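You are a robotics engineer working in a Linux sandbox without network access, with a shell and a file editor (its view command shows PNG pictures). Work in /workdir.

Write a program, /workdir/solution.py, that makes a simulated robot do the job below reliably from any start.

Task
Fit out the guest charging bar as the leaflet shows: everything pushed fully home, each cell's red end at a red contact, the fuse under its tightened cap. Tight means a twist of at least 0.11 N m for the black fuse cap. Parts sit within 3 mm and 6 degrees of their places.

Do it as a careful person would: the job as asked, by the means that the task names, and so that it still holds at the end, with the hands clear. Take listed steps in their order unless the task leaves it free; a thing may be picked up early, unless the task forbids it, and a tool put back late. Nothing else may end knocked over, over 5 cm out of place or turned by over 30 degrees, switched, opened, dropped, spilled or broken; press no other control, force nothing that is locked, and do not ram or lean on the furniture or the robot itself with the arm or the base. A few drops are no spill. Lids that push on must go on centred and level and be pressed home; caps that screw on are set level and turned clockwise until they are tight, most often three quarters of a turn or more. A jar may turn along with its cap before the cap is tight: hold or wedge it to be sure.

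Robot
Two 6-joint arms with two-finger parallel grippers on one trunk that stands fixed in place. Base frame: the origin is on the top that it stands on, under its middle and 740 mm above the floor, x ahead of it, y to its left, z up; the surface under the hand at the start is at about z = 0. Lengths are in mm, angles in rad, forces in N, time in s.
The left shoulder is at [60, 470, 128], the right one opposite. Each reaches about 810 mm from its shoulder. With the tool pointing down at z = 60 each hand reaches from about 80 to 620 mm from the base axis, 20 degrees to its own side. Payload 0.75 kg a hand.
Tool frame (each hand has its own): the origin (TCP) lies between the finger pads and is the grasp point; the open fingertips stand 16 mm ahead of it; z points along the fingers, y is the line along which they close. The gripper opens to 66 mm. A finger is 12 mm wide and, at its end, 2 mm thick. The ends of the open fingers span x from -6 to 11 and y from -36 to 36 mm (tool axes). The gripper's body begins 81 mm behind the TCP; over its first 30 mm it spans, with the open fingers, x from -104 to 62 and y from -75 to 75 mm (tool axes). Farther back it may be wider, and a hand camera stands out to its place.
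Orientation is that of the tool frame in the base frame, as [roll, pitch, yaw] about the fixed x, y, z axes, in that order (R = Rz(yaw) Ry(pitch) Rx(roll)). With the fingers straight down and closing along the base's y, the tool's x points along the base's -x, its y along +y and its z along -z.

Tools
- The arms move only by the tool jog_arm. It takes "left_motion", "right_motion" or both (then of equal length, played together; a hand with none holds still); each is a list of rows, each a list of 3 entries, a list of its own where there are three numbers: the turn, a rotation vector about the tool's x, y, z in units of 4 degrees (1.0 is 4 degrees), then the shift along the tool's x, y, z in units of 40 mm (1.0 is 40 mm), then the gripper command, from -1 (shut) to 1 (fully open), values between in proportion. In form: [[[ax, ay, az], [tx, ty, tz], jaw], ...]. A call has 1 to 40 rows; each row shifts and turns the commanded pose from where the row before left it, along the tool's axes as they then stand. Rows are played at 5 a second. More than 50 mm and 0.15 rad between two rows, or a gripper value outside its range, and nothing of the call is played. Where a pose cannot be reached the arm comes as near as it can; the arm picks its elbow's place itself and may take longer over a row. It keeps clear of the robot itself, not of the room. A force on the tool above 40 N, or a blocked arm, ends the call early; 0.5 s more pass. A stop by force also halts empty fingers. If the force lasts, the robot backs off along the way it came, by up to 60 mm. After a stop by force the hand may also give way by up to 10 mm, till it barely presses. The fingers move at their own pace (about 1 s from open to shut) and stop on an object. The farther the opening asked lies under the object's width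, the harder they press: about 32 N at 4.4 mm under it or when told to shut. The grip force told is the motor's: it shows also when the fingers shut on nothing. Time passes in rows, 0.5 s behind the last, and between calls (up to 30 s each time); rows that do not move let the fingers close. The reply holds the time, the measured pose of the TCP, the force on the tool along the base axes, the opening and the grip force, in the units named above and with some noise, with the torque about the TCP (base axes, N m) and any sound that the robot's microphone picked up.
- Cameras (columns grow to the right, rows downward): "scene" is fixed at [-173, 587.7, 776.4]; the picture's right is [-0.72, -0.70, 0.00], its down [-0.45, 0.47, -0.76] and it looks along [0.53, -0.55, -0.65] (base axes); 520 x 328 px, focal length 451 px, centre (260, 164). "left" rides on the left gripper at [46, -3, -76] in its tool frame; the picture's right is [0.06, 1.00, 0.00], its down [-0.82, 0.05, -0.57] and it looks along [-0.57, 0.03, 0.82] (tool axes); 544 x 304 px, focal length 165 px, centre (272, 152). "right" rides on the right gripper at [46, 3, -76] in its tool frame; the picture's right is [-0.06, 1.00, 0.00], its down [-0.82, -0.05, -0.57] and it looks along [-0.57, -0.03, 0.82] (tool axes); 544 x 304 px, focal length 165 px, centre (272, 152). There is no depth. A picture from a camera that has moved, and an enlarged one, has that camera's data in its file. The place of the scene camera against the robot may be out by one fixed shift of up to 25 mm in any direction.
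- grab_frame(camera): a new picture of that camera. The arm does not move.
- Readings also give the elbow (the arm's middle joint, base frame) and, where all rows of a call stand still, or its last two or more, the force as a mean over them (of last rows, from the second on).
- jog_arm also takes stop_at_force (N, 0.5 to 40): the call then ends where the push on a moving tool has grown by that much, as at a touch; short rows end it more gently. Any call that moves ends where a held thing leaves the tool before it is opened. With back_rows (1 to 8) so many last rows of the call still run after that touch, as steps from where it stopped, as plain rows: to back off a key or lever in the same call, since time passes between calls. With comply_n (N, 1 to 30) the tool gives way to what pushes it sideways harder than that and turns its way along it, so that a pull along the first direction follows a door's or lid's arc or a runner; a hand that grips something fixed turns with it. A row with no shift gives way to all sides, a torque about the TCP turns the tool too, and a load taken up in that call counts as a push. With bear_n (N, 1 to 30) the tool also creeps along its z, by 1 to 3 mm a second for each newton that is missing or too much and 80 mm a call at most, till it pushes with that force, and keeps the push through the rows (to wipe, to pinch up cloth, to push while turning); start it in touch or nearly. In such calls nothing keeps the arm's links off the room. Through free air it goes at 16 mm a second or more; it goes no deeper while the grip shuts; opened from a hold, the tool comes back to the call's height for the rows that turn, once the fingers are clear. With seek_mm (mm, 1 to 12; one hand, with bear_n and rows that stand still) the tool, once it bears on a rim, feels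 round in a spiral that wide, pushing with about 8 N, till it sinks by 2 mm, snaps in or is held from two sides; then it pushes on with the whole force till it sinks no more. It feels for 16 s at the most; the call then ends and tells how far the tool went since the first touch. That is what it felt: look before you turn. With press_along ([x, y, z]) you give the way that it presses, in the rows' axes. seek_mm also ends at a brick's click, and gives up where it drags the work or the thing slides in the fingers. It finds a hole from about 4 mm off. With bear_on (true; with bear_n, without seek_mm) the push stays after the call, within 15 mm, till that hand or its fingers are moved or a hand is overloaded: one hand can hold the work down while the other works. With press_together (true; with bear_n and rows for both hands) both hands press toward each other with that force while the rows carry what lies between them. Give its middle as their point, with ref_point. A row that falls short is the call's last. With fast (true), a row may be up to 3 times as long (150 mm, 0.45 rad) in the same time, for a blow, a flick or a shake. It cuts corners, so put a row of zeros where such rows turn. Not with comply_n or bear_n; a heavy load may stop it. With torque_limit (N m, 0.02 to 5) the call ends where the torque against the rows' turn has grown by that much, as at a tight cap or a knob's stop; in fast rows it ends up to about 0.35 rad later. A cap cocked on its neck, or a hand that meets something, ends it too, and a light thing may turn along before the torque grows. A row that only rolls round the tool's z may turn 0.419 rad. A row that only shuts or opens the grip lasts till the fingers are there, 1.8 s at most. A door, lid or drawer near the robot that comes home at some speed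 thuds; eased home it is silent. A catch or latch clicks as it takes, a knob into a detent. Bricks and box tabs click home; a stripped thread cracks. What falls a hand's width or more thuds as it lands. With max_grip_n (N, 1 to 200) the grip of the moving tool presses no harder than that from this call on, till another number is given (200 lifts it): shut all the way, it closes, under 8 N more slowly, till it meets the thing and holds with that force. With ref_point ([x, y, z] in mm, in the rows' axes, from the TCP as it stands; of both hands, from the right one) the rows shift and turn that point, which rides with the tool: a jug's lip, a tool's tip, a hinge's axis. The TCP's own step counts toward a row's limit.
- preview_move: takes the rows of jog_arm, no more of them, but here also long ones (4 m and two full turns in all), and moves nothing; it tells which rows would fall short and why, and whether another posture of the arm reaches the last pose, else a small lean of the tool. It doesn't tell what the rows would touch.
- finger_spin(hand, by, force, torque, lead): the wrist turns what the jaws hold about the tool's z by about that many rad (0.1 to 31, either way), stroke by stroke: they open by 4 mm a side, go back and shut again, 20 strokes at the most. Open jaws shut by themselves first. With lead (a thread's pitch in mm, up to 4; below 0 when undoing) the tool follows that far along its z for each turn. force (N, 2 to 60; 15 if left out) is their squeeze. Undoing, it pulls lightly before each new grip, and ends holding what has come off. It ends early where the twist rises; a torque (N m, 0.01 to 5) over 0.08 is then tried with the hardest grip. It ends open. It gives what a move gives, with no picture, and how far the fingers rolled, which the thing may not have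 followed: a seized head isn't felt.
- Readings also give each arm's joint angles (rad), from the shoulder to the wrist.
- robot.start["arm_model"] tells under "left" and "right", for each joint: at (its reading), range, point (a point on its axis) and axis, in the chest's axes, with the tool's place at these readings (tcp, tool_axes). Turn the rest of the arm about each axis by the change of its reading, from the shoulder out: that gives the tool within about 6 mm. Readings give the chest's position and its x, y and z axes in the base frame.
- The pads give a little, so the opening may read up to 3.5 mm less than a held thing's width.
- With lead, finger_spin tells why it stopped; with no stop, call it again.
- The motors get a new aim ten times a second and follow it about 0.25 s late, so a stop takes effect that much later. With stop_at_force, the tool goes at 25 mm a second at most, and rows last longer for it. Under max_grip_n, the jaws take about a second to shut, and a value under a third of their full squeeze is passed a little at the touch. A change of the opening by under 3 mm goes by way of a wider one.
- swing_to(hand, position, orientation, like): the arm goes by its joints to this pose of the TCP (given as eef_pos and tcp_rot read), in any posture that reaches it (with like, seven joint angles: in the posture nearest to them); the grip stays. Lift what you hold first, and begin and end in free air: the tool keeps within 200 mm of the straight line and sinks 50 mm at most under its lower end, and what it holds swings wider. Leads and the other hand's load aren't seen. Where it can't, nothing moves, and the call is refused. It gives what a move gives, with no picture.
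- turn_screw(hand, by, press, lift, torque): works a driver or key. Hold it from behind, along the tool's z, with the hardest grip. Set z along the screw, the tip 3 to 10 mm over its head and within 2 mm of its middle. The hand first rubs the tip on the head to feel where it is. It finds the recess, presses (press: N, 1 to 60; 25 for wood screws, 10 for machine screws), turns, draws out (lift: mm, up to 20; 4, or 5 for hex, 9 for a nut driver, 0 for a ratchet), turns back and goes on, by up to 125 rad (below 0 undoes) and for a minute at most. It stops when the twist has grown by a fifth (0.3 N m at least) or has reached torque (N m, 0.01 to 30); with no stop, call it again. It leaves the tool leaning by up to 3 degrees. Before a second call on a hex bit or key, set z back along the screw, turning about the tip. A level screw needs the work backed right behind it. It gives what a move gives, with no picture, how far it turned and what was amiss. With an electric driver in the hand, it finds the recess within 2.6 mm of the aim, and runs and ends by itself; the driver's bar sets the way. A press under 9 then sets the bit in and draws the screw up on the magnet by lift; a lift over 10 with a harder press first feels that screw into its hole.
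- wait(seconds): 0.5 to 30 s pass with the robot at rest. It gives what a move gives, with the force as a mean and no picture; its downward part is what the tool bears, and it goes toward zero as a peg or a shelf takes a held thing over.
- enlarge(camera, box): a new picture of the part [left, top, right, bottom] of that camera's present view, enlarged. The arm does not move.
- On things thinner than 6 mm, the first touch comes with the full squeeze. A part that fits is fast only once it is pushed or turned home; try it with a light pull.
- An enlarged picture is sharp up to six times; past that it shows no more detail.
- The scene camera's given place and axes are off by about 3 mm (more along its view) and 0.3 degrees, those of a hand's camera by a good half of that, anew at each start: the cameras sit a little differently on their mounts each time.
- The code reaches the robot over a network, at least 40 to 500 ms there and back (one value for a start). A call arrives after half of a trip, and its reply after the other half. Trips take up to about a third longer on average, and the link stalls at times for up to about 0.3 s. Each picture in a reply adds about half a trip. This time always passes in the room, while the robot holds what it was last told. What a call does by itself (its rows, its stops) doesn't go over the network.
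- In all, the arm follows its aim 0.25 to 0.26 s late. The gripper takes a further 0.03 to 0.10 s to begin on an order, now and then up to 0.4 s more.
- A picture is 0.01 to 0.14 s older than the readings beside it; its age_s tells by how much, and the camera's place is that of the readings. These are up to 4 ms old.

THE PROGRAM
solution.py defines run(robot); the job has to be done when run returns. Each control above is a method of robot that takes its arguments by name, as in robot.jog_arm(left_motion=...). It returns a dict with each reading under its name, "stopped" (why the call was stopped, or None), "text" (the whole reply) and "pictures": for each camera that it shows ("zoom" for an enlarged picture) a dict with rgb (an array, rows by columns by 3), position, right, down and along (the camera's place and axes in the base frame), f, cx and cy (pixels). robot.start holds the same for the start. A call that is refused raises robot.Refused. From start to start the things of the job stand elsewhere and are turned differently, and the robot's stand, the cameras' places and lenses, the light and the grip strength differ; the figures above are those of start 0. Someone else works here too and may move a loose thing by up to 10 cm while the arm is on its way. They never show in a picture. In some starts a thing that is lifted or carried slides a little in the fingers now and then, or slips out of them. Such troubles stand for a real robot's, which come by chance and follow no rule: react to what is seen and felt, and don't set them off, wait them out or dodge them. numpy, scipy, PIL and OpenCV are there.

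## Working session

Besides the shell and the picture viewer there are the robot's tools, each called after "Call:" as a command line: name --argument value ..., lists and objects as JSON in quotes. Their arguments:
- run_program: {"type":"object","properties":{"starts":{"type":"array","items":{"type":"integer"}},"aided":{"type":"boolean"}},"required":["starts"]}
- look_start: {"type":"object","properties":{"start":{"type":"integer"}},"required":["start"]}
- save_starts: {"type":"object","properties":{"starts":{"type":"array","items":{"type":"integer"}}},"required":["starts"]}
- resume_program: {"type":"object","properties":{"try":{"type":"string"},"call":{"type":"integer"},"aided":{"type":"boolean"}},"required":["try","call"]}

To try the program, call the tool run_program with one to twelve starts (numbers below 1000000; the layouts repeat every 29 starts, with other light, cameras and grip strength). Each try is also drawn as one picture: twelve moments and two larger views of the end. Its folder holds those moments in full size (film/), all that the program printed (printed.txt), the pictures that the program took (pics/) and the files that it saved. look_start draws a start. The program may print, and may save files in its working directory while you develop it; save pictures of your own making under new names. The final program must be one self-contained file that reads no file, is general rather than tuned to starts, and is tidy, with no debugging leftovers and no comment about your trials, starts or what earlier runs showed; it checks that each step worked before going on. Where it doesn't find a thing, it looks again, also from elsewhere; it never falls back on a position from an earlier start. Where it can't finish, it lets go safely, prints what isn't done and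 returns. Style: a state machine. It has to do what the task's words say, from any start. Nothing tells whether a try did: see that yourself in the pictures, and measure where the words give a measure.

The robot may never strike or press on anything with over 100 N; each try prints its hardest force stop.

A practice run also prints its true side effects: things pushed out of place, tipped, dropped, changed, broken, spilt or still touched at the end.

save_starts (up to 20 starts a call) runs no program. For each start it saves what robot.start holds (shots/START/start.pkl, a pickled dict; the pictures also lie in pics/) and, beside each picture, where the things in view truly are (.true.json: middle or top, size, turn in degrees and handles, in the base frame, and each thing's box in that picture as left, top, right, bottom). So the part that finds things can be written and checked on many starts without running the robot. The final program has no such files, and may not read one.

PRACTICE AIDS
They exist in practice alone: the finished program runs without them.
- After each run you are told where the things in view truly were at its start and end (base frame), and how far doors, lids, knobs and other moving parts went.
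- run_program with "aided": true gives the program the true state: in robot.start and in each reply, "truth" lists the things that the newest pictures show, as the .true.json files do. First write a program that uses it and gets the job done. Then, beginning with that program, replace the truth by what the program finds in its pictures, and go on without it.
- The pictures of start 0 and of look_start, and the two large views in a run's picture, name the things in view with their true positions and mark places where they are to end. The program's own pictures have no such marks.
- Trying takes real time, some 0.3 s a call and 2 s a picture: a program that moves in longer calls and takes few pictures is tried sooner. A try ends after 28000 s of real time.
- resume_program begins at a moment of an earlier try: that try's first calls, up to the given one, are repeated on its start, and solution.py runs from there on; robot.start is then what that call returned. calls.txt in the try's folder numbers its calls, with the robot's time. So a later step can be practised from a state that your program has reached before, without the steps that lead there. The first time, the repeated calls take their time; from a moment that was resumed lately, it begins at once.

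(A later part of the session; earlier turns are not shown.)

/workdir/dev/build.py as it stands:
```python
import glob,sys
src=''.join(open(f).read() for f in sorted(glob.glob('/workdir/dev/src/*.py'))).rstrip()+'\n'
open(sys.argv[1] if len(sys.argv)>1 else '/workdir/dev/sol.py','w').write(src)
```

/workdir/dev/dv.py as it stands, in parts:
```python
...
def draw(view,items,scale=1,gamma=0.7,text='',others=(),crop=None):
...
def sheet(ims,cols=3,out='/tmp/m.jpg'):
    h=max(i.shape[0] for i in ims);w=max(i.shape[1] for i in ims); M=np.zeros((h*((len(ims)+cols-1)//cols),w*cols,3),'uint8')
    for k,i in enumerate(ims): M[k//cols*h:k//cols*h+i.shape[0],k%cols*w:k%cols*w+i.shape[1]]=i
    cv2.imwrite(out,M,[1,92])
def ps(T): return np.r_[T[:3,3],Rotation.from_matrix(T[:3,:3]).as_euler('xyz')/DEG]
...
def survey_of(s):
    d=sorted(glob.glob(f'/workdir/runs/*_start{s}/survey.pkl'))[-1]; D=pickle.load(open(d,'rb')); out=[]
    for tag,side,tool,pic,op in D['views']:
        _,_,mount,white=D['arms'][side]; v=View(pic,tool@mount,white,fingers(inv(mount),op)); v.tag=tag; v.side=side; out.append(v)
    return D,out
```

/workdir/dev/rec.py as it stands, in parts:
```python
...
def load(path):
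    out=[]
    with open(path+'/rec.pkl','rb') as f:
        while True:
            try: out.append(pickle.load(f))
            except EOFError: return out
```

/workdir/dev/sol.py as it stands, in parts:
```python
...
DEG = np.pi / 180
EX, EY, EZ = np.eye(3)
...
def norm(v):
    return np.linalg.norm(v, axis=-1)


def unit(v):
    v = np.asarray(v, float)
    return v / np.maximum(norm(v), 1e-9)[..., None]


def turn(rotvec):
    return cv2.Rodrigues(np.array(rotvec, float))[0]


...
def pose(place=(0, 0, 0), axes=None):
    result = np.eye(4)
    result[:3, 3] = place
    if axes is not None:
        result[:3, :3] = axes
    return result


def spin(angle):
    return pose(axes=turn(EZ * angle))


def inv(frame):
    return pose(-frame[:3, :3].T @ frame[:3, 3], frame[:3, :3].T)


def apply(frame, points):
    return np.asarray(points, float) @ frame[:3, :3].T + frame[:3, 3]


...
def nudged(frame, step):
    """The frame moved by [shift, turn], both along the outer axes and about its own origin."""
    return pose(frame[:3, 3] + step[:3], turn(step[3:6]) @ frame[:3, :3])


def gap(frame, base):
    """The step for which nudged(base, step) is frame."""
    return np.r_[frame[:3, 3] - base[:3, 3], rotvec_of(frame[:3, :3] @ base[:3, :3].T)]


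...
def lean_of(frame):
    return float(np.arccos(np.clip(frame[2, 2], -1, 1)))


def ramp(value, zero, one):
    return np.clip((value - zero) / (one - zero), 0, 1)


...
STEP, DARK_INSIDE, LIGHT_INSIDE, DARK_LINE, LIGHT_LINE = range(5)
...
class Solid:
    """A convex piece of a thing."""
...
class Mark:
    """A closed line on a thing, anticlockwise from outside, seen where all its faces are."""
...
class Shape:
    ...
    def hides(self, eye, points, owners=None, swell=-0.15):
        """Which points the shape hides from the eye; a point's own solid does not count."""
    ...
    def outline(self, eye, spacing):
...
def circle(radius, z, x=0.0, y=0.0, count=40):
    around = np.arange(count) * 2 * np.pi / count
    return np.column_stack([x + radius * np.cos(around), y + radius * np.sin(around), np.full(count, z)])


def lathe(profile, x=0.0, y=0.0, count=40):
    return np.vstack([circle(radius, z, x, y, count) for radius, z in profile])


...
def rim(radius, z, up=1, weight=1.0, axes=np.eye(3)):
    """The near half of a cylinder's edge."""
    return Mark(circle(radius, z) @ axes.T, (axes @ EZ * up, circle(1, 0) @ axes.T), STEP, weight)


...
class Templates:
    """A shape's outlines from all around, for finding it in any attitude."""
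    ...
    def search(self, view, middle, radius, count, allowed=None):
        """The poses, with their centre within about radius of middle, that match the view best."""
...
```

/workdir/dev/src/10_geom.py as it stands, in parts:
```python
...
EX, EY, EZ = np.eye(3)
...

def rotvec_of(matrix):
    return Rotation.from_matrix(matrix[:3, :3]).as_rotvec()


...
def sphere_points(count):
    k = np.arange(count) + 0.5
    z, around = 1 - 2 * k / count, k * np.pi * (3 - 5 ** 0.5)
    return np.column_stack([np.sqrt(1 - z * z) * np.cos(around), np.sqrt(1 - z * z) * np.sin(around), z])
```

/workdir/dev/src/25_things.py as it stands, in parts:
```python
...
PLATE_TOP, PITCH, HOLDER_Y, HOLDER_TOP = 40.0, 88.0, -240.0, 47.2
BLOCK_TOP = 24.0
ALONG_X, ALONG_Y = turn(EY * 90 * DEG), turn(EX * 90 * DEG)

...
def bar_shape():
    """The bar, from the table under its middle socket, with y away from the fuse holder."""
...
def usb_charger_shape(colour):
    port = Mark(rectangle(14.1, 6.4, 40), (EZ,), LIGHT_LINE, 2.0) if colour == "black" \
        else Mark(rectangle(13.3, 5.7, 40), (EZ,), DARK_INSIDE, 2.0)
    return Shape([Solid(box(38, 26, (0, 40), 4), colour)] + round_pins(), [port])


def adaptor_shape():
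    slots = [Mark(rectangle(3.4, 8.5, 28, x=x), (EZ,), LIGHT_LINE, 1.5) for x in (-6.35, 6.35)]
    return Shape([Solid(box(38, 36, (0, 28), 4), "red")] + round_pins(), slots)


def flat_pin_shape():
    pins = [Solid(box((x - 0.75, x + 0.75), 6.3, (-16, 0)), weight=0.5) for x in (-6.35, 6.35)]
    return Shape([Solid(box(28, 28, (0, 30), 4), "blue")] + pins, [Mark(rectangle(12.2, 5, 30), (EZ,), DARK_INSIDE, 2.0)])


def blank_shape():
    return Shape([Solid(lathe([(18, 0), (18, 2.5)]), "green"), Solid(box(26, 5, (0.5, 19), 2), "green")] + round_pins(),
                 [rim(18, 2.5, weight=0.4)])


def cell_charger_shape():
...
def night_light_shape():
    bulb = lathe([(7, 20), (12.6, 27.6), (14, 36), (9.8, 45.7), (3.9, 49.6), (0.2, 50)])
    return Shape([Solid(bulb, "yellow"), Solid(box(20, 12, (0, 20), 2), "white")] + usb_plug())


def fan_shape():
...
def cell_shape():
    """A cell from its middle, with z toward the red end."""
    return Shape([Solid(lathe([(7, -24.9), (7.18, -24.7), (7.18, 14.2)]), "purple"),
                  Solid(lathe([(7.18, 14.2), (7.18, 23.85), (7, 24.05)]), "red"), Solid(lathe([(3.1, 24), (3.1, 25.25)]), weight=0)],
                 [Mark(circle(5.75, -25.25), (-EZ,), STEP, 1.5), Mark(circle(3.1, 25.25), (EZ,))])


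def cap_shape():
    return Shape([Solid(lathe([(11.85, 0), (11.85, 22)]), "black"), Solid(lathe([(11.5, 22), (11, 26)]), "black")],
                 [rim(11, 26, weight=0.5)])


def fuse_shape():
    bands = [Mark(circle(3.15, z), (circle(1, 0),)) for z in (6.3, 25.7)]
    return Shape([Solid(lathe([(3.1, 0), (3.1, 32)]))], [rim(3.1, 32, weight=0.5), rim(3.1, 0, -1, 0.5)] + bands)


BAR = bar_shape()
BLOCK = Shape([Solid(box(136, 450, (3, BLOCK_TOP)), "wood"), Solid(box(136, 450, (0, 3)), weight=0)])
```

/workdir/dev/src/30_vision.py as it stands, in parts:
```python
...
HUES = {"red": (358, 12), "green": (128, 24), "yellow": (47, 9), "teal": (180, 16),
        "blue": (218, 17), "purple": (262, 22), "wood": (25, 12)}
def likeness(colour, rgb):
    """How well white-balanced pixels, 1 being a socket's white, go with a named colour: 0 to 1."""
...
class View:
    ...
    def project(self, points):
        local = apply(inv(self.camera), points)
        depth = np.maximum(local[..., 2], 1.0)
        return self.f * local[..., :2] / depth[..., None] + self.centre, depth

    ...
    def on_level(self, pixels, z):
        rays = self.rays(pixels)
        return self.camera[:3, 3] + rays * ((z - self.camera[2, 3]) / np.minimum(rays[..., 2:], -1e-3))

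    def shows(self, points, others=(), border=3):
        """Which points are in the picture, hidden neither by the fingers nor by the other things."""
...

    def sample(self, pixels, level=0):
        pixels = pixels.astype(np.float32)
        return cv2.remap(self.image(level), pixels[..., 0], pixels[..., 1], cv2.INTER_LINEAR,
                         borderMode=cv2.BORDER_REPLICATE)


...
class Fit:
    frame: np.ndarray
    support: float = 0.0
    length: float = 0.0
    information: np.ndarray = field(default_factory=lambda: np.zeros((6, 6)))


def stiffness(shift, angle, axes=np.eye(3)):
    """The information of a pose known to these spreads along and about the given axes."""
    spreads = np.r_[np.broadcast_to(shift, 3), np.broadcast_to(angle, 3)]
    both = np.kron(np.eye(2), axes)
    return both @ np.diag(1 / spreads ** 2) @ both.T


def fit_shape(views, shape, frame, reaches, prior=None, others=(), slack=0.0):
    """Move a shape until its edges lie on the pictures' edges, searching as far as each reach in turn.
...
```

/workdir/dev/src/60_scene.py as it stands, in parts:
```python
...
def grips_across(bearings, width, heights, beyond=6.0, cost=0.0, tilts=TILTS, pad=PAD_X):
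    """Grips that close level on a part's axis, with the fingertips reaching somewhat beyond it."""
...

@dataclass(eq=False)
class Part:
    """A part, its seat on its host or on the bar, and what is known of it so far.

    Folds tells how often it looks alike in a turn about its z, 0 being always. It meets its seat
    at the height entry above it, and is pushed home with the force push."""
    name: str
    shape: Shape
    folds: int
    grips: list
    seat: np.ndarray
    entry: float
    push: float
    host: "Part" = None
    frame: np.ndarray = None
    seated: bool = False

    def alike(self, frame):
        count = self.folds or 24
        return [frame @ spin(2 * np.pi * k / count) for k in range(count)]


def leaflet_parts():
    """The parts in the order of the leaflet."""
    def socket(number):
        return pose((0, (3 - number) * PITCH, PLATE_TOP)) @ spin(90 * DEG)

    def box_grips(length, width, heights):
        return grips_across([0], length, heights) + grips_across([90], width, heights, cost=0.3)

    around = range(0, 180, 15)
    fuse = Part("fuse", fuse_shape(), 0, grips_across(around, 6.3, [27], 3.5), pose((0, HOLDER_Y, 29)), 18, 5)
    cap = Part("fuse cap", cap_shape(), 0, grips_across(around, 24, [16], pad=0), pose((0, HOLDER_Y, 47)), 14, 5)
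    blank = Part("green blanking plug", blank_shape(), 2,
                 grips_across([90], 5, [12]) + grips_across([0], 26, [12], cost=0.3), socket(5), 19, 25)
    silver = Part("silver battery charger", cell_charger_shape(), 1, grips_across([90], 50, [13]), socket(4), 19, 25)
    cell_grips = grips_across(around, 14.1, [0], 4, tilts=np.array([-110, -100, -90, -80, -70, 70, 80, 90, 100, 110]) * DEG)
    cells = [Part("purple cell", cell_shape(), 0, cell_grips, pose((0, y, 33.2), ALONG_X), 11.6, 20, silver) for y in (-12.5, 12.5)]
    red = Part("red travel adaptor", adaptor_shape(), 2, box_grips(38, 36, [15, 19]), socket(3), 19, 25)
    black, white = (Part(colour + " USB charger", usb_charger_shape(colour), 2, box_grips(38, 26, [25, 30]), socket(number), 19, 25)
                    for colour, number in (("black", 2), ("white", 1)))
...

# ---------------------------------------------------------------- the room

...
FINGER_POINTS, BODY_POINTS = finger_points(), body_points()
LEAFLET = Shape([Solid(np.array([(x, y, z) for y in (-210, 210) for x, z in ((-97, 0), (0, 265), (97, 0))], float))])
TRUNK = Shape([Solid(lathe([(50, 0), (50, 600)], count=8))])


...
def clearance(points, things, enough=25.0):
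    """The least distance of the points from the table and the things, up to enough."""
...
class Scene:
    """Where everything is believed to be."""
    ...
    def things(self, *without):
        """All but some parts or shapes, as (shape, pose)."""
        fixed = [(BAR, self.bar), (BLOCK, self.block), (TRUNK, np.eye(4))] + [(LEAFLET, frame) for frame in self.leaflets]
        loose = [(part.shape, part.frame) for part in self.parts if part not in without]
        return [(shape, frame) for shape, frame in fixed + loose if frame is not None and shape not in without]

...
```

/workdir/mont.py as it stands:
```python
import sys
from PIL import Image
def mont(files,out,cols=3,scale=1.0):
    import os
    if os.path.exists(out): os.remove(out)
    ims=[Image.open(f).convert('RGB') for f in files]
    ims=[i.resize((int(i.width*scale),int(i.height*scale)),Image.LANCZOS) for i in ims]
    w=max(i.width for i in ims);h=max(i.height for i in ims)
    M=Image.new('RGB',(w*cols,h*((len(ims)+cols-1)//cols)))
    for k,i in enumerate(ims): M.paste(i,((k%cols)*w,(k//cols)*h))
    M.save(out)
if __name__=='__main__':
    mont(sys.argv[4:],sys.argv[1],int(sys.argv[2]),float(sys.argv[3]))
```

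View /tmp/m.jpg

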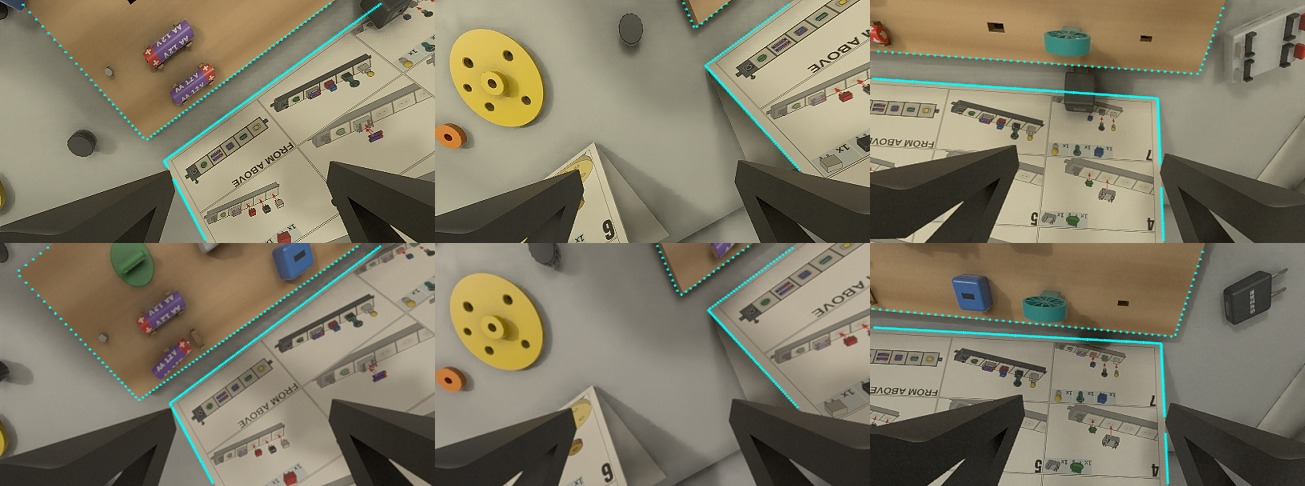

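```bash
cd /workdir/dev; python3 - <<'E'
p='src/60_scene.py'; s=open(p).read()
s=s.replace('''LEAFLET = Shape([Solid(np.array([(x, y, z) for y in (-210, 210) for x, z in ((-97, 0), (0, 265), (97, 0))], float))])
TRUNK = Shape([Solid(lathe([(50, 0), (50, 600)], count=8))])
''','')
open(p,'w').write(s)
p='src/25_things.py'; s=open(p).read()
s=s.replace('''BAR = bar_shape()
''','''def leaflet_shape():
    face = np.array([(-97, 210, 1), (-97, -210, 1), (53, -210, 265), (53, 210, 265)], float)
    outward = unit(np.cross(face[1] - face[0], face[2] - face[1]))
    return Shape([Solid(np.vstack([face - 0.3 * outward, [(97, 210, 0), (97, -210, 0)]]), weight=0)],
                 [Mark(face, (outward,), LIGHT_INSIDE)])


BAR, LEAFLET = bar_shape(), leaflet_shape()
TRUNK = Shape([Solid(lathe([(50, 0), (50, 600)], count=8))])
''').rstrip()+'\n\n'
open(p,'w').write(s)
p='src/30_vision.py'; s=open(p).read()
s=s.replace('''    information: np.ndarray = field(default_factory=lambda: np.zeros((6, 6)))
''','''    information: np.ndarray = field(default_factory=lambda: np.zeros((6, 6)))

    @property
    def evidence(self):
        return (self.support - 0.25) * self.length ** 0.5
''')
s=s.replace('''    def sample(self, pixels, level=0):''','''    def mask(self, things):
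        """The pixels that these things cover."""
        covered = np.zeros(self.size[::-1], np.uint8)
        for shape, frame in things:
            for solid in shape.solids:
                pixels, depth = self.project(apply(frame, solid.points))
                if depth.min() > 1:
                    cv2.fillConvexPoly(covered, cv2.convexHull(np.rint(pixels).astype(np.int32)), 1)
        return covered

    def sample(self, pixels, level=0):''')
s=s.rstrip()+'''


def narrowing(widest, views, frame):
    """Reaches from the widest down to what the sharpest view resolves."""
    finest = max(1.7 * min(norm(frame[:3, 3] - view.camera[:3, 3]) / view.f for view in views), 0.3)
    return np.geomspace(max(widest, finest), finest, max(int(np.log(widest / finest) / 0.55), 0) + 2)


def best_fit(views, shape, guesses, spread, prior=None, others=(), slack=0.0, tries=6):
    """The best of several fits: from each guess, and from poses scattered about them and the best so far."""
    scatter = np.random.default_rng(0).normal(size=(tries, 6)) * spread * np.repeat([0.4, 0.4 / shape.radius], 3)
    wide, narrow = (narrowing(reach, views, guesses[0]) for reach in (spread, 0.4 * spread))

    def worth(fit):
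        if prior is None:
            return fit.evidence
        off = gap(fit.frame, prior[0])
        return fit.evidence - 0.002 * fit.length ** 0.5 * (off @ prior[1] @ off)

    fits = [fit_shape(views, shape, guess, reaches, prior, others, slack) for guess in guesses for reaches in (wide, narrow)]
    for k, step in enumerate(scatter):
        start = guesses[0] if k % 3 == 2 else max(fits, key=worth).frame
        fits.append(fit_shape(views, shape, nudged(start, step), narrow, prior, others, slack))
    return max(fits, key=worth)


'''
open(p,'w').write(s)
E
cat > src/65_find.py <<'E'
# ---------------------------------------------------------------- finding things

def on_table(frame, shift, angle):
    """The prior of a thing that stands flat."""
    return frame, stiffness((shift, shift, 0.3), (0.001, 0.001, angle))


def find_block(views, scene):
    guesses = [scene.bar @ pose((x, y, 0)) for x in (148, 175) for y in range(-100, 101, 33)]
    fits = [fit_shape(views, BLOCK, guess, (22, 14, 8, 4, 2), on_table(guess, 50, 0.1), [(BAR, scene.bar)]) for guess in guesses]
    best = max(fits, key=lambda fit: fit.support)
    return best.frame if best.support > 0.4 else None


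def find_leaflets(views, scene):
    """The leaflets that stand in a row behind the block."""
    guesses = [scene.bar @ pose((342, y, 0)) for y in range(-760, 761, 40)]
    fits = [fit_shape(views, LEAFLET, guess, (24, 14, 8), on_table(guess, 30, 0.04)) for guess in guesses]
    fits = [fit_shape(views, LEAFLET, fit.frame, (4, 2), on_table(fit.frame, 30, 0.04)) for fit in fits if fit.support > 0.3]
    found = []
    for fit in sorted(fits, key=lambda fit: (0.45 - fit.support) * fit.length):
        if fit.support > 0.45 and fit.length > 100 and all(norm(fit.frame[:3, 3] - other[:3, 3]) > 420 for other in found):
            found.append(fit.frame)
    return found


def standing_out(view, colour, scene, without):
    """How much each pixel that no known thing explains has this colour."""
    image = view.image()
    known = [(shape, view.camera @ frame) for shape, frame in view.covers] + scene.things(BLOCK, TRUNK, LEAFLET, BAR, without)
    free = cv2.dilate(view.mask(known), np.ones((5, 5))) == 0
    bar, block, leaflets = (view.mask([thing for thing in scene.things() if thing[0] is kind]) for kind in (BAR, BLOCK, LEAFLET))
    like = likeness(colour, image) * free
    if colour != "white":
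        return like * np.where(leaflets if colour in HUES else leaflets | bar, 0.6, 1)
    free &= cv2.dilate(bar | leaflets, np.ones((5, 5))) == 0
    table = np.float32(free & (block == 0) & (like > 0.5))
    usual = cv2.blur(image[..., 2] * table, (91, 91)) / (cv2.blur(table, (91, 91)) + 1e-3)
    brighter = image[..., 2] / (usual + 1e-3)
    return like * free * np.where(cv2.erode(block, np.ones((5, 5))), ramp(image[..., 2], 0.3, 0.6), ramp(brighter, 1.05, 1.25))


def seeds_of(part, views, scene):
    """Places, with the view that shows them, that have a patch like the part's; the likeliest first."""
    colour, size = part.patch
    seeds = []
    for view in views:
        like = np.float32(standing_out(view, colour, scene, part))
        pixels = size * view.f / view.camera[2, 3]
        heat = cv2.GaussianBlur(like, (0, 0), 0.3 * pixels) - cv2.GaussianBlur(like, (0, 0), 0.8 * pixels)
        window = np.ones((2 * int(pixels / 2) + 5,) * 2, np.uint8)
        for row, column in np.argwhere((heat == cv2.dilate(heat, window)) & (heat > 0.07)):
            place = view.on_level((column, row), 28)
            whole = view.shows(place + circle(part.shape.radius, 0, count=12)).mean()
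            seeds.append((heat[row, column] * (0.3 + 0.7 * whole), view, place))
    return [seed[1:] for seed in sorted(seeds, key=lambda seed: -seed[0])]


def is_possible(part, frame, scene):
    """Whether a part could rest so: neither sunk in the table or another part, nor floating."""
    lowest, middle = apply(frame, part.shape.points)[:, 2].min(), apply(frame, [part.shape.centre])
    return lowest > -5 and clearance(middle, scene.things(part, BLOCK, part.host)) > -1 \
        and clearance(apply(frame, part.shape.points), scene.things(part)) < 8


def fit_part(part, views, guesses, scene, spread):
    """The part's best pose near any of the guesses, in the views that show it."""
    others = scene.things(part, TRUNK)
    middle = apply(guesses[0], part.shape.centre)
    around = middle + circle(0.6 * part.shape.radius, 12, count=8)
    views = [view for view in views if view.shows(around, others).mean() > 0.6]
    views = sorted(views, key=lambda view: view.f / norm(view.camera[:3, 3] - middle))[-3:]
    if not views:
        return Fit(guesses[0])
    reaches = narrowing(spread, views, guesses[0])
    fits = sorted((fit_shape(views, part.shape, guess, reaches, None, others, 0.7) for guess in guesses), key=lambda fit: -fit.evidence)
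    guesses = [guess for fit in fits[:2] for guess in part.variants(fit.frame)]
    fits += [fit_shape(views, part.shape, guess, reaches[1:], (guess, stiffness(20, 0.05)), others, 0.7) for guess in guesses]
    fits = [fit for fit in fits if is_possible(part, fit.frame, scene)]
    if not fits:
        return Fit(guesses[0])
    best = max(fits, key=lambda fit: fit.evidence)
    better = best_fit(views, part.shape, [best.frame], 4, None, others, 0.7, 5)
    return better if better.evidence > best.evidence and is_possible(part, better.frame, scene) else best


def search_near(part, view, place, radius, views, scene):
    """The part's best pose in any attitude about a place."""
    others = scene.things(part, TRUNK, BLOCK, BAR, LEAFLET)
    guesses = part.templates.search(view, place, radius, 8)
    fits = [fit_shape([view], part.shape, guess, narrowing(5, [view], guess), (guess, stiffness(12, 1.0)), others) for guess in guesses]
    fits = sorted(fits, key=lambda fit: -fit.evidence)[:4]
    if fits[0].support < 0.33:
        return Fit(fits[0].frame)
    return fit_part(part, views, [fit.frame for fit in fits], scene, 7)


def find_part(part, views, scene):
    """The part's best fit anywhere in the views."""
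    best, tried = Fit(pose()), []
    for view, place in seeds_of(part, views, scene):
        if sum(norm(place - other) < 22 for other in tried) < 2:
            tried.append(place)
            fit = search_near(part, view, place, max(part.shape.radius - 0.6 * part.patch[1], 10), views, scene)
            best = max(best, fit, key=lambda fit: fit.evidence)
        if len(tried) == 10 or best.support > 0.6 and len(tried) > 1:
            break
    return best


E
python3 - <<'E'
p='src/60_scene.py'; s=open(p).read()
a=s.index('@dataclass(eq=False)\nclass Part'); b=s.index('# ---------------------------------------------------------------- the room')
s=s[:a]+'''@dataclass(eq=False)
class Part:
    """A part, its seat on its host or on the bar, and what is known of it so far.

    Folds tells how often it looks alike in a turn about its z, 0 being always. Its patch is the
    colour and size by which it is spotted. It meets its seat at the height entry above it."""
    name: str
    shape: Shape
    folds: int
    patch: tuple
    grips: list
    seat: np.ndarray
    entry: float
    host: "Part" = None
    frame: np.ndarray = None
    seated: bool = False

    @functools.cached_property
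    def templates(self):
        return Templates(self.shape, self.folds)

    def alike(self, frame):
        count = self.folds or 24
        return [frame @ spin(2 * np.pi * k / count) for k in range(count)]

    def variants(self, frame):
        """Poses that are easily mistaken for this one: set square to the table, turned and upended."""
        nearest = np.argmax(np.abs(frame[2, :3]))
        upward = frame[:3, nearest] * np.sign(frame[2, nearest])
        square = frame[:3, :3].T @ turn(unit(np.cross(upward, EZ)) * np.arccos(min(upward[2], 1))) @ frame[:3, :3]
        turns = [square, turn(EX * np.pi)] + [turn(EZ * np.pi / self.folds) for _ in range(self.folds > 0)]
        body = self.shape.solids[0].points.mean(0) if self.folds else self.shape.centre
        return [frame @ pose(body, axes) @ pose(-body) for axes in turns]


def leaflet_parts():
    """The parts in the order of the leaflet."""
    def socket(number):
        return pose((0, (3 - number) * PITCH, PLATE_TOP)) @ spin(90 * DEG)

    def box_grips(length, width, heights):
        return grips_across([0], length, heights) + grips_across([90], width, heights, cost=0.3)

    around = range(0, 180, 15)
    fuse = Part("fuse", fuse_shape(), 0, ("white", 8), grips_across(around, 6.3, [27], 3.5), pose((0, HOLDER_Y, 29)), 18)
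    cap = Part("fuse cap", cap_shape(), 0, ("black", 24), grips_across(around, 24, [16], pad=0), pose((0, HOLDER_Y, 44)), 17)
    blank = Part("green blanking plug", blank_shape(), 2, ("green", 30),
                 grips_across([90], 5, [12]) + grips_across([0], 26, [12], cost=0.3), socket(5), 19)
    silver = Part("silver battery charger", cell_charger_shape(), 1, ("red", 9), grips_across([90], 50, [13]), socket(4), 19)
    cell_grips = grips_across(around, 14.1, [0], 4, tilts=np.array([-110, -100, -90, -80, -70, 70, 80, 90, 100, 110]) * DEG)
    cells = [Part("purple cell", cell_shape(), 0, ("purple", 20), cell_grips, pose((0, y, 33.2), ALONG_X), 11.6, silver)
             for y in (-12.5, 12.5)]
    red = Part("red travel adaptor", adaptor_shape(), 2, ("red", 36), box_grips(38, 36, [15, 19]), socket(3), 19)
    black, white = (Part(colour + " USB charger", usb_charger_shape(colour), 2, (colour, 34), box_grips(38, 26, [25, 30]),
                         socket(number), 19) for colour, number in (("black", 2), ("white", 1)))
    blue = Part("blue flat-pin charger", flat_pin_shape(), 2, ("blue", 28), box_grips(28, 28, [16, 21]), pose(28 * EZ), 16, red)
    fan = Part("teal mini fan", fan_shape(), 2, ("teal", 28), grips_across([90], 12, [16]) + grips_across([0], 42, [49], cost=1.5),
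               pose(40 * EZ), 9, black)
    light = Part("yellow night light", night_light_shape(), 2, ("yellow", 26),
                 box_grips(20, 12, [11]) + grips_across(range(0, 180, 30), 28, [35], cost=2), pose(40 * EZ), 9, white)
    return [fuse, cap, blank, silver, *cells, red, black, white, blue, fan, light]


'''+s[b:]
open(p,'w').write(s)
E
python3 build.py
cat >> dv.py <<'E'
def truth_of(s):
    out={}
    for c in ('scene','left','right'):
        for t in json.load(open(f'/workdir/shots/{s%29}/pics/000_{c}.true.json'))['things']: out[(t['name'],round(t['centre'][0]/10))]=t
    return list(out.values())
TN={'fuse':'ceramic fuse','fuse cap':'black fuse cap'}
E
cat > t_find.py <<'E'
from dv import *
for s in map(int,sys.argv[1:]):
    D,V=survey_of(s); V=[v for v in V if v.tag=='survey']; sc=Scene(); sc.bar=D['bar']; t=time.time(); TR=truth_of(s)
    sc.block=find_block(V,sc); sc.leaflets=find_leaflets(V,sc); line=f'{s}: {time.time()-t:.0f}s leaf {[int((inv(sc.bar)@l)[1,3]) for l in sc.leaflets]}'; t=time.time(); ims=[]
    for k in (6,9,10,11,2,4,5,3,7,1,8,0):
        p=sc.parts[k]; f=find_part(p,V,sc); c=apply(f.frame,p.shape.centre)
        if f.support>.4: p.frame=f.frame
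        tr=[x for x in TR if x['name']==TN.get(p.name,p.name.lower())]
        line+=f' |{p.name[:4]} {f.support:.2f}'
        if tr:
            x=min(tr,key=lambda x:norm(c-x['centre'])); e=norm(c-x['centre']); dt=0 if 'cell' in p.name else lean_of(f.frame)/DEG-x['tilt']
            line+=f' {e:.0f}'+(f' BAD(t{dt:.0f})' if e>7 or abs(dt)>10 else '')
        vs=[v for v in V if v.shows(c[None])[0]]
        if vs: ims.append(draw(min(vs,key=lambda v:norm(v.project(c)[0]-v.size/2)),[(p.shape,f.frame)],1.5,text=f'{s} {p.name[:4]}',crop=130,others=[(BLOCK,sc.block)]))
    print(line,f'{time.time()-t:.0f}s',flush=True); sheet(ims,12,f'/tmp/f{s}.png')
    pickle.dump((sc.bar,sc.block,sc.leaflets,[p.frame for p in sc.parts]),open(f'/tmp/scene{s}.pkl','wb'))
E
(python3 t_find.py 0 1 2 3 > /tmp/a.txt & python3 t_find.py 5 7 13 22 > /tmp/b.txt; wait); cat /tmp/a.txt /tmp/b.txt; python3 ../mont.py /tmp/m.jpg 1 1 /tmp/f{0,1,2,3,5,7,13,22}.png
```

```text
0: 3s leaf [-25, -609, 612] |red  0.65 2 |blue 0.71 3 |teal 0.57 2 |yell 0.87 3 |gree 0.54 1 |purp 0.48 3 |purp 0.45 3 |silv 0.71 2 |blac 0.68 2 |fuse 0.85 4 BAD(t179) |whit 0.83 2 |fuse 0.57 235 BAD(t89) 22s
1: 3s leaf [-36, -607, 614] |red  0.65 1 |blue 0.86 10 BAD(t1) |teal 0.55 2 |yell 0.71 3 |gree 0.66 2 |purp 0.40 1 |purp 0.37 1 |silv 0.70 1 |blac 0.68 2 |fuse 0.90 3 BAD(t178) |whit 0.75 2 |fuse 0.37 19s
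2: 3s leaf [-25, -607, 613] |red  0.70 3 |blue 0.77 2 |teal 0.59 4 |yell 0.82 3 |gree 0.70 4 |purp 0.47 2 |purp 0.43 3 |silv 0.62 2 |blac 0.66 3 |fuse 0.85 3 BAD(t179) |whit 0.90 3 |fuse 0.57 220 BAD(t94) 23s
3: 3s leaf [-56, -607, 610] |red  0.64 5 |blue 0.74 4 |teal 0.67 6 |yell 0.77 4 |gree 0.37 5 |purp 0.43 5 |purp 0.39 5 |silv 0.69 5 |blac 0.41 13 BAD(t45) |fuse 0.88 9 BAD(t9) |whit 0.73 5 |fuse 0.44 83 BAD(t100) 21s
5: 3s leaf [-22, -604, 613] |red  0.57 3 |blue 0.67 2 |teal 0.70 7 |yell 0.73 2 |gree 0.61 6 |purp 0.65 5 |purp 0.44 3 |silv 0.69 3 |blac 0.74 3 |fuse 0.87 5 BAD(t178) |whit 0.67 3 |fuse 0.55 18s
7: 3s leaf [-31, -609, 612] |red  0.70 3 |blue 0.67 6 |teal 0.65 6 |yell 0.67 4 |gree 0.68 4 |purp 0.58 5 |purp 0.44 5 |silv 0.61 5 |blac 0.69 4 |fuse 0.93 6 BAD(t178) |whit 0.89 3 |fuse 0.56 19s
13: 3s leaf [-44, -609, 610] |red  0.87 11 BAD(t166) |blue 0.65 8 BAD(t4) |teal 0.58 6 |yell 0.87 9 BAD(t17) |gree 0.82 10 BAD(t172) |purp 0.42 7 |purp 0.38 6 |silv 0.68 6 |blac 0.64 5 |fuse 0.55 |whit 0.64 6 |fuse 0.67 308 BAD(t65) 19s
22: 3s leaf [-27, -607, 613] |red  0.64 2 |blue 0.76 1 |teal 0.74 5 |yell 0.78 2 |gree 0.61 1 |purp 0.51 2 |purp 0.49 1 |silv 0.63 2 |blac 0.30 38 BAD(t-27) |fuse 0.84 3 BAD(t180) |whit 0.85 1 |fuse 0.47 20s
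```

View /tmp/m.jpg

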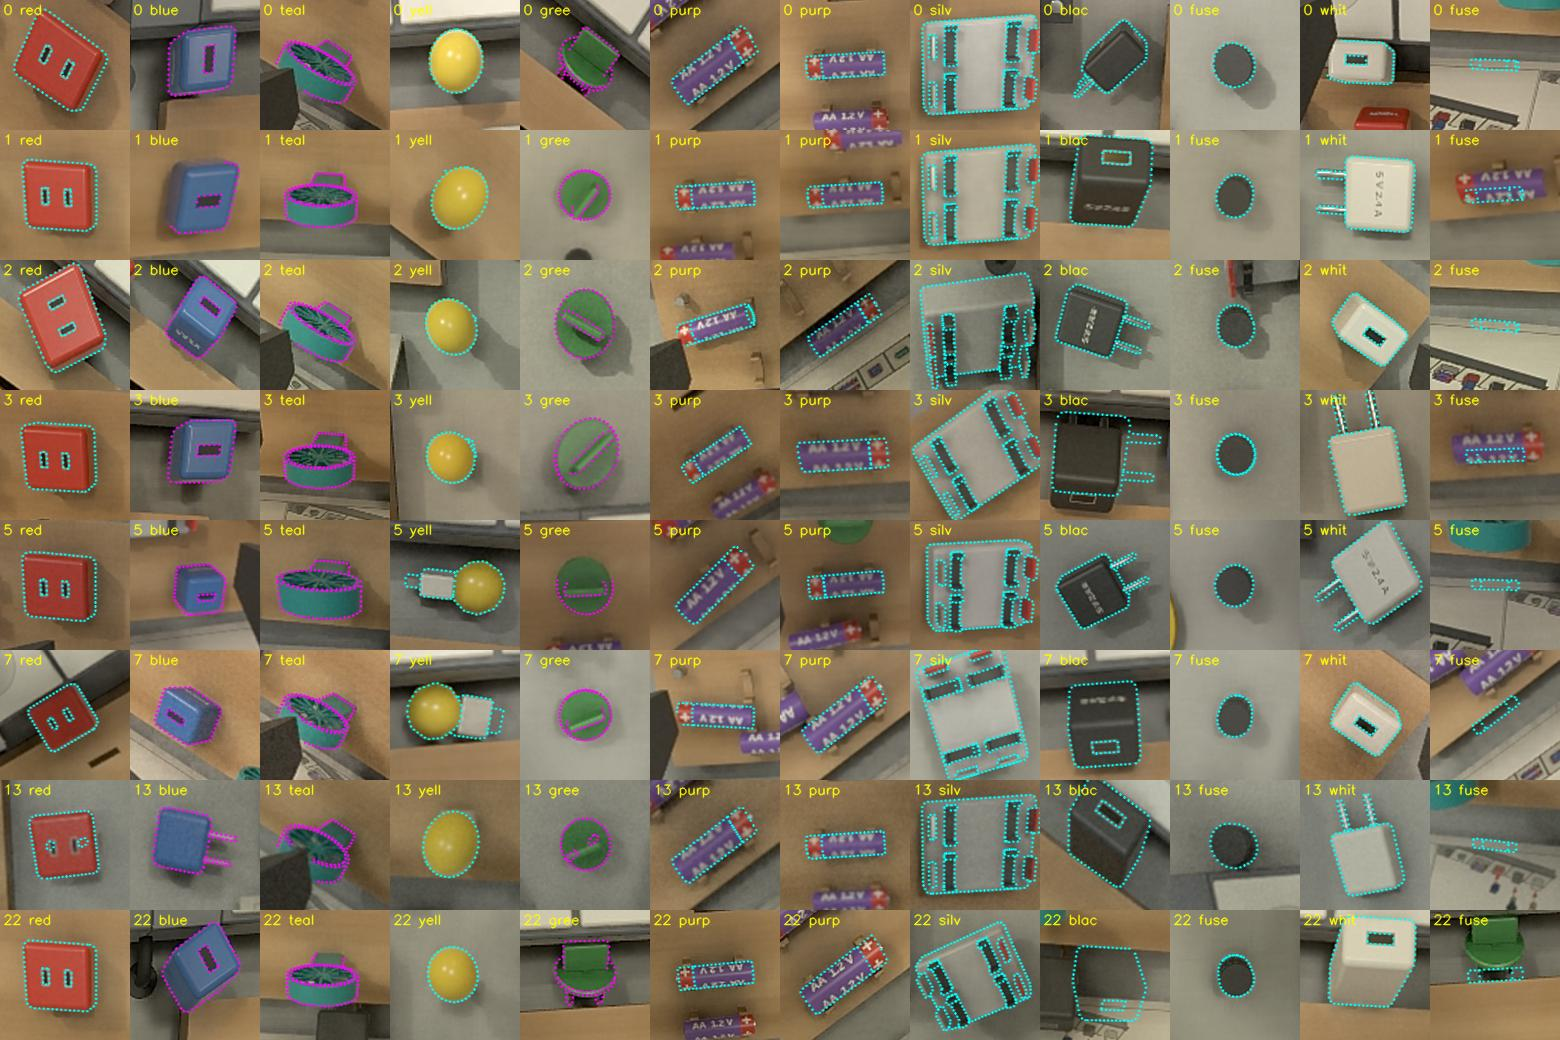

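```bash
cd /workdir/dev; python3 - <<'E'
p='src/25_things.py'; s=open(p).read()
s=s.replace("[rim(11, 26, weight=0.5)])","[rim(11, 26, weight=0.3), Mark(circle(8, 0), (-EZ,), DARK_INSIDE)])")
s=s.replace("BLOCK_TOP = 24.0\n","BLOCK_TOP, FUSE_HOLE = 24.0, pose((0, -205, 4))\n")
open(p,'w').write(s)
p='src/30_vision.py'; s=open(p).read()
s=s.replace('''    information: np.ndarray = field(default_factory=lambda: np.zeros((6, 6)))

    @property
    def evidence(self):
        return (self.support - 0.25) * self.length ** 0.5
''','''    information: np.ndarray = field(default_factory=lambda: np.zeros((6, 6)))
    belief: float = 1.0

    @property
    def evidence(self):
        return (self.support * self.belief - 0.15) * self.length ** 0.5
''')
open(p,'w').write(s)
p='src/60_scene.py'; s=open(p).read()
a=s.index('    def variants'); b=s.index('def leaflet_parts')
s=s[:a]+'''    def turned(self, frame, axes):
        """The pose turned about the middle of the part's body, along its own axes."""
        body = self.shape.solids[0].points.mean(0) if self.folds else self.shape.centre
        return frame @ pose(body, axes) @ pose(-body)

    def squared(self, frame):
        """The nearest pose that stands or lies flat."""
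        upward = frame[2, :3]
        sides = np.eye(3) if self.folds else np.array([EZ, unit(upward * (1, 1, 0))])
        side = sides[np.argmax(np.abs(sides @ upward))]
        return self.turned(frame, turn_between(side * np.sign(side @ upward), upward))

    def mistakable(self, frame):
        """Poses that have nearly the same outline."""
        quarters = [EX * 2] + ([EZ, 2 * EZ, EX, -EX, EY, -EY] if self.folds else [])
        return [self.turned(frame, turn(quarter * np.pi / 2)) for quarter in quarters]


'''+s[b:]
open(p,'w').write(s)
p='src/10_geom.py'; s=open(p).read()
s=s.replace('''def rotvec_of(matrix):''','''def turn_between(start, end):
    normal = np.cross(start, end)
    return turn(unit(normal) * np.arctan2(norm(normal), start @ end))


def rotvec_of(matrix):''')
open(p,'w').write(s)
p='src/65_find.py'; s=open(p).read()
s=s.replace("np.where(leaflets if colour in HUES else leaflets | bar, 0.6, 1)","np.where(leaflets if colour in HUES else bar, 0.6, 1)")
a=s.index('def is_possible'); b=s.index('def find_part')
s=s[:a]+'''def colour_share(part, frame, view, others):
    """How much of what a view shows of the part's coloured solids has their colours."""
    eye, likes = apply(inv(frame), view.camera[:3, 3]), []
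    for k, solid in enumerate(part.shape.solids):
        if solid.colour != "any":
            low, high = solid.points.min(0), solid.points.max(0)
            points = (low + high) / 2 + 0.42 * (high - low) * sphere_points(int(norm(high - low) ** 2 / 60))
            points = apply(frame, points[~part.shape.hides(eye, points, np.full(len(points), k))])
            pixels = view.project(points[view.shows(points, others)])[0]
            if len(pixels):
                likes += list(likeness(solid.colour, view.sample(pixels[None]))[0])
    return np.mean(likes) if likes else 1.0


def judged(part, fit, views, scene):
    """The fit, believed the less the more its colours are wrong, or it is upended, sunk in something or floating."""
    points = apply(fit.frame, part.shape.points)
    colour = np.mean([colour_share(part, fit.frame, view, scene.things(part, TRUNK)) for view in views])
    inside = clearance(apply(fit.frame, [part.shape.centre]), scene.things(part, BLOCK, BAR, part.host))
    fit.belief = ramp(colour, 0.1, 0.7) * (1 - 0.35 * ramp(lean_of(fit.frame), 105 * DEG, 140 * DEG)) * ramp(inside, -6, 0) \\
        * ramp(points[:, 2].min(), -14, -3) * ramp(clearance(points, scene.things(part)), 20, 4)
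    return fit


def fit_part(part, views, guesses, scene, spread):
    """The part's best pose near any of the guesses, in the sharpest views that show it."""
    others = scene.things(part, TRUNK)
    middle = apply(guesses[0], part.shape.centre)
    around = middle + circle(0.6 * part.shape.radius, 14, count=8)
    views = [view for view in views if view.shows(around, others).mean() > 0.6]
    views = sorted(views, key=lambda view: view.f / norm(view.camera[:3, 3] - middle))[-3:]
    if not views:
        return Fit(guesses[0])

    def best_of(starts, reach, angle, fits=()):
        fits = [*fits, *(judged(part, fit_shape(views, part.shape, start, narrowing(reach, views, start),
                                                (start, stiffness(20, angle)), others, 0.7), views, scene) for start in starts)]
        return max(fits, key=lambda fit: fit.evidence)

    best = best_of(guesses, spread, 0.5)
    best = best_of(part.mistakable(best.frame), 6, 0.3, [best])
    better = judged(part, best_fit(views, part.shape, [best.frame], 4, None, others, 0.7), views, scene)
    best = max(best, better, key=lambda fit: fit.evidence)
    square = best_of([part.squared(best.frame)], 3, 0.003)
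    return square if square.evidence > 0.93 * best.evidence else best


def search_near(part, view, place, radius, views, scene):
    """The part's best pose in any attitude about a place."""
    others = scene.things(part, TRUNK, BLOCK, BAR, LEAFLET)
    fits = [fit_shape([view], part.shape, guess, narrowing(5, [view], guess), (guess, stiffness(12, 1.0)), others)
            for guess in part.templates.search(view, place, radius, 10, lambda attitudes: attitudes[:, 2, 2] > -0.6)]
    fits = sorted(fits, key=lambda fit: -fit.evidence * colour_share(part, fit.frame, view, others))[:4]
    if fits[0].support < 0.3:
        return Fit(fits[0].frame)
    return fit_part(part, views, [fit.frame for fit in fits], scene, 7)


'''+s[b:]
s=s.replace('''    best, tried = Fit(pose()), []
''','''    best, tried = Fit(pose()), []
    if part.name == "fuse" and scene.block is not None:
        stored = scene.block @ FUSE_HOLE
        best = fit_shape(views, part.shape, stored, (3, 2, 1.5), on_table(stored, 2, 1), scene.things(part), 0.7)
        if best.support > 0.33:
            return best
''').replace("best.support > 0.6 and","best.support * best.belief > 0.6 and")
open(p,'w').write(s)
E
python3 build.py; sed -i 's/if f.support>.4: p.frame/if f.support*f.belief>.3: p.frame/; s/{f.support:.2f}/{f.support*f.belief:.2f}/; s/e>7 or/e>8 or/' t_find.py
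(python3 t_find.py 0 1 2 3 4 6 8 9 > /tmp/a.txt & python3 t_find.py 5 7 13 22 10 11 12 > /tmp/b.txt; wait); cat /tmp/a.txt /tmp/b.txt | sed 's/leaf[^|]*//; s/0\././g'
```

```text
0: 3s |red  .62 2 |blue .69 3 |teal .57 3 |yell .87 3 |gree .54 1 |purp .40 3 |purp .37 3 |silv .71 2 |blac .68 2 |fuse .73 4 |whit .83 2 |fuse .45 3 23s
1: 3s |red  .62 2 |blue .81 9 BAD(t0) |teal .55 2 |yell .71 3 |gree .65 3 |purp .34 1 |purp .27 1 |silv .70 1 |blac .68 2 |fuse .73 2 |whit .73 2 |fuse .50 19s
2: 3s |red  .69 3 |blue .77 2 |teal .57 5 |yell .81 3 |gree .66 4 |purp .43 15 BAD(t0) |purp .32 3 |silv .62 2 |blac .65 3 |fuse .69 2 |whit .88 3 |fuse .50 2 23s
3: 3s |red  .63 5 |blue .73 5 |teal .67 6 |yell .75 4 |gree .28 5 |purp .31 5 |purp .32 5 |silv .68 5 |blac .51 6 BAD(t47) |fuse .83 8 |whit .70 5 |fuse .54 5 21s
4: 3s |red  .59 4 |blue .72 6 |teal .61 6 |yell .83 6 |gree .69 4 |purp .34 4 |purp .32 3 |silv .69 3 |blac .77 4 |fuse .71 3 |whit .72 6 |fuse .52 3 20s
6: 3s |red  .69 6 |blue .69 2 |teal .68 6 |yell .75 4 |gree .61 |purp .28 4 |purp .28 4 |silv .69 3 |blac .33 105 BAD(t78) |fuse .82 5 |whit .69 5 |fuse .49 3 21s
8: 3s |red  .54 4 |blue .79 7 |teal .59 3 |yell .75 2 |gree .22 3 BAD(t40) |purp .32 4 |purp .29 5 |silv .66 3 |blac .38 9 BAD(t-20) |fuse .63 6 |whit .83 2 |fuse .36 2 24s
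9: 3s |red  .63 5 |blue .55 5 |teal .65 6 |yell .76 4 |gree .58 8 |purp .32 7 |purp .28 6 |silv .66 5 |blac .73 4 |fuse .65 7 |whit .52 8 BAD(t-28) |fuse .41 5 22s
5: 3s |red  .56 3 |blue .66 2 |teal .73 8 BAD(t0) |yell .71 2 |gree .61 6 |purp .55 6 |purp .34 3 |silv .69 3 |blac .73 3 |fuse .74 4 |whit .65 3 |fuse .48 19s
7: 3s |red  .70 3 |blue .66 6 |teal .63 7 |yell .67 4 |gree .67 4 |purp .59 5 |purp .37 5 |silv .61 5 |blac .69 4 |fuse .73 6 |whit .88 3 |fuse .51 18s
13: 3s |red  .64 11 BAD(t55) |blue .65 9 BAD(t6) |teal .57 6 |yell .87 9 BAD(t20) |gree .73 10 BAD(t36) |purp .33 7 |purp .29 6 |silv .68 6 |blac .63 5 |fuse .42 |whit .63 6 |fuse .47 6 18s
22: 3s |red  .61 2 |blue .76 1 |teal .71 7 |yell .78 2 |gree .59 1 |purp .46 2 |purp .42 1 |silv .62 2 |blac .36 48 BAD(t44) |fuse .71 1 |whit .85 1 |fuse .49 19s
10: 3s |red  .58 3 |blue .68 3 |teal .54 3 |yell .78 3 |gree .54 2 |purp .34 3 |purp .33 2 |silv .70 3 |blac .73 3 |fuse .68 4 |whit .69 3 |fuse .48 3 21s
11: 3s |red  .60 3 |blue .85 9 BAD(t0) |teal .55 5 |yell .73 2 |gree .62 3 |purp .35 2 |purp .36 1 |silv .69 2 |blac .71 2 |fuse .62 2 |whit .62 3 |fuse .42 2 23s
12: 3s |red  .61 6 |blue .68 6 |teal .60 6 |yell .78 5 |gree .54 7 |purp .29 8 |purp .29 8 |silv .70 6 |blac .78 5 |fuse .68 8 |whit .62 5 |fuse .47 7 21s
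```

```bash
cd /workdir/dev; cat > t_f2.py <<'E'
from dv import *
ims=[]
for s,k in ((6,7),(22,7),(8,7),(3,7),(9,8),(8,2)):
    D,V=survey_of(s); V=[v for v in V if v.tag=='survey']; sc=Scene(); sc.bar,sc.block,sc.leaflets,F=pickle.load(open(f'/tmp/scene{s}.pkl','rb'))
    for p,f in zip(sc.parts,F): p.frame=f
    p=sc.parts[k]; c=np.array([x for x in truth_of(s) if x['name']==p.name.lower()][0]['centre'])
    S=seeds_of(p,V,sc); near=[i for i,(v,q) in enumerate(S) if norm(q-c)<25]; print(s,len(S),near)
    for i in near[:2]:
        v,q=S[i]; f=search_near(p,v,q,18,V,sc); print('  ',i,round(f.support,2),round(f.belief,2),int(f.length),ps(f.frame),colour_share(p,f.frame,v,[]))
        ims.append(draw(v,[(p.shape,f.frame)],2.5,crop=250,text=f'{s} {i}'))
sheet(ims,6)
E
python3 t_f2.py
```

```text
6 151 [10, 18, 45, 120]
   10 0.79 1.0 320 [346.47  30.13  21.31 -13.97  -5.55  68.66] 0.94449335
   18 0.79 1.0 320 [346.47  30.14  21.31 -13.97  -5.55  68.66] 0.75581545
22 187 [23, 27, 43, 44, 51, 55, 63, 66]
   23 0.49 1.0 551 [525.66 166.84  27.12  90.09 -42.    -0.44] 1.0
   27 0.56 1.0 630 [510.54 146.08  12.62  47.81   0.26  87.95] 1.0
8 167 [0, 2, 15, 25]
   0 0.38 1.0 700 [297.44 186.36  18.35  66.79  28.61 177.27] 1.0
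   2 0.38 0.95 685 [ 300.06  186.28   19.85   66.83  -18.14 -178.57] 0.90647143
3 203 [0, 14, 31, 33, 38, 130]
   0 0.45 1.0 649 [321.77 189.55  12.41 -54.55  -5.14  90.16] 1.0
   14 0.68 1.0 701 [294.83 188.67  12.43 -50.18   1.49 -91.5 ] 0.9950809
9 122 [0, 17]
   0 0.52 1.0 366 [327.93 231.57  12.52 -61.69  -4.79 -79.63] 1.0
   17 0.38 1.0 372 [325.28 234.2   16.51  66.07 -18.49 112.01] 1.0
8 5 [0, 1, 2, 3, 4]
   0 0.0 1.0 0 [ 292.46 -291.38   15.56    0.28   -8.52  -20.5 ] 0.46749586
   1 0.24 0.61 377 [ 289.89 -289.35   24.67  145.7    42.61   92.54] 0.8088571
```

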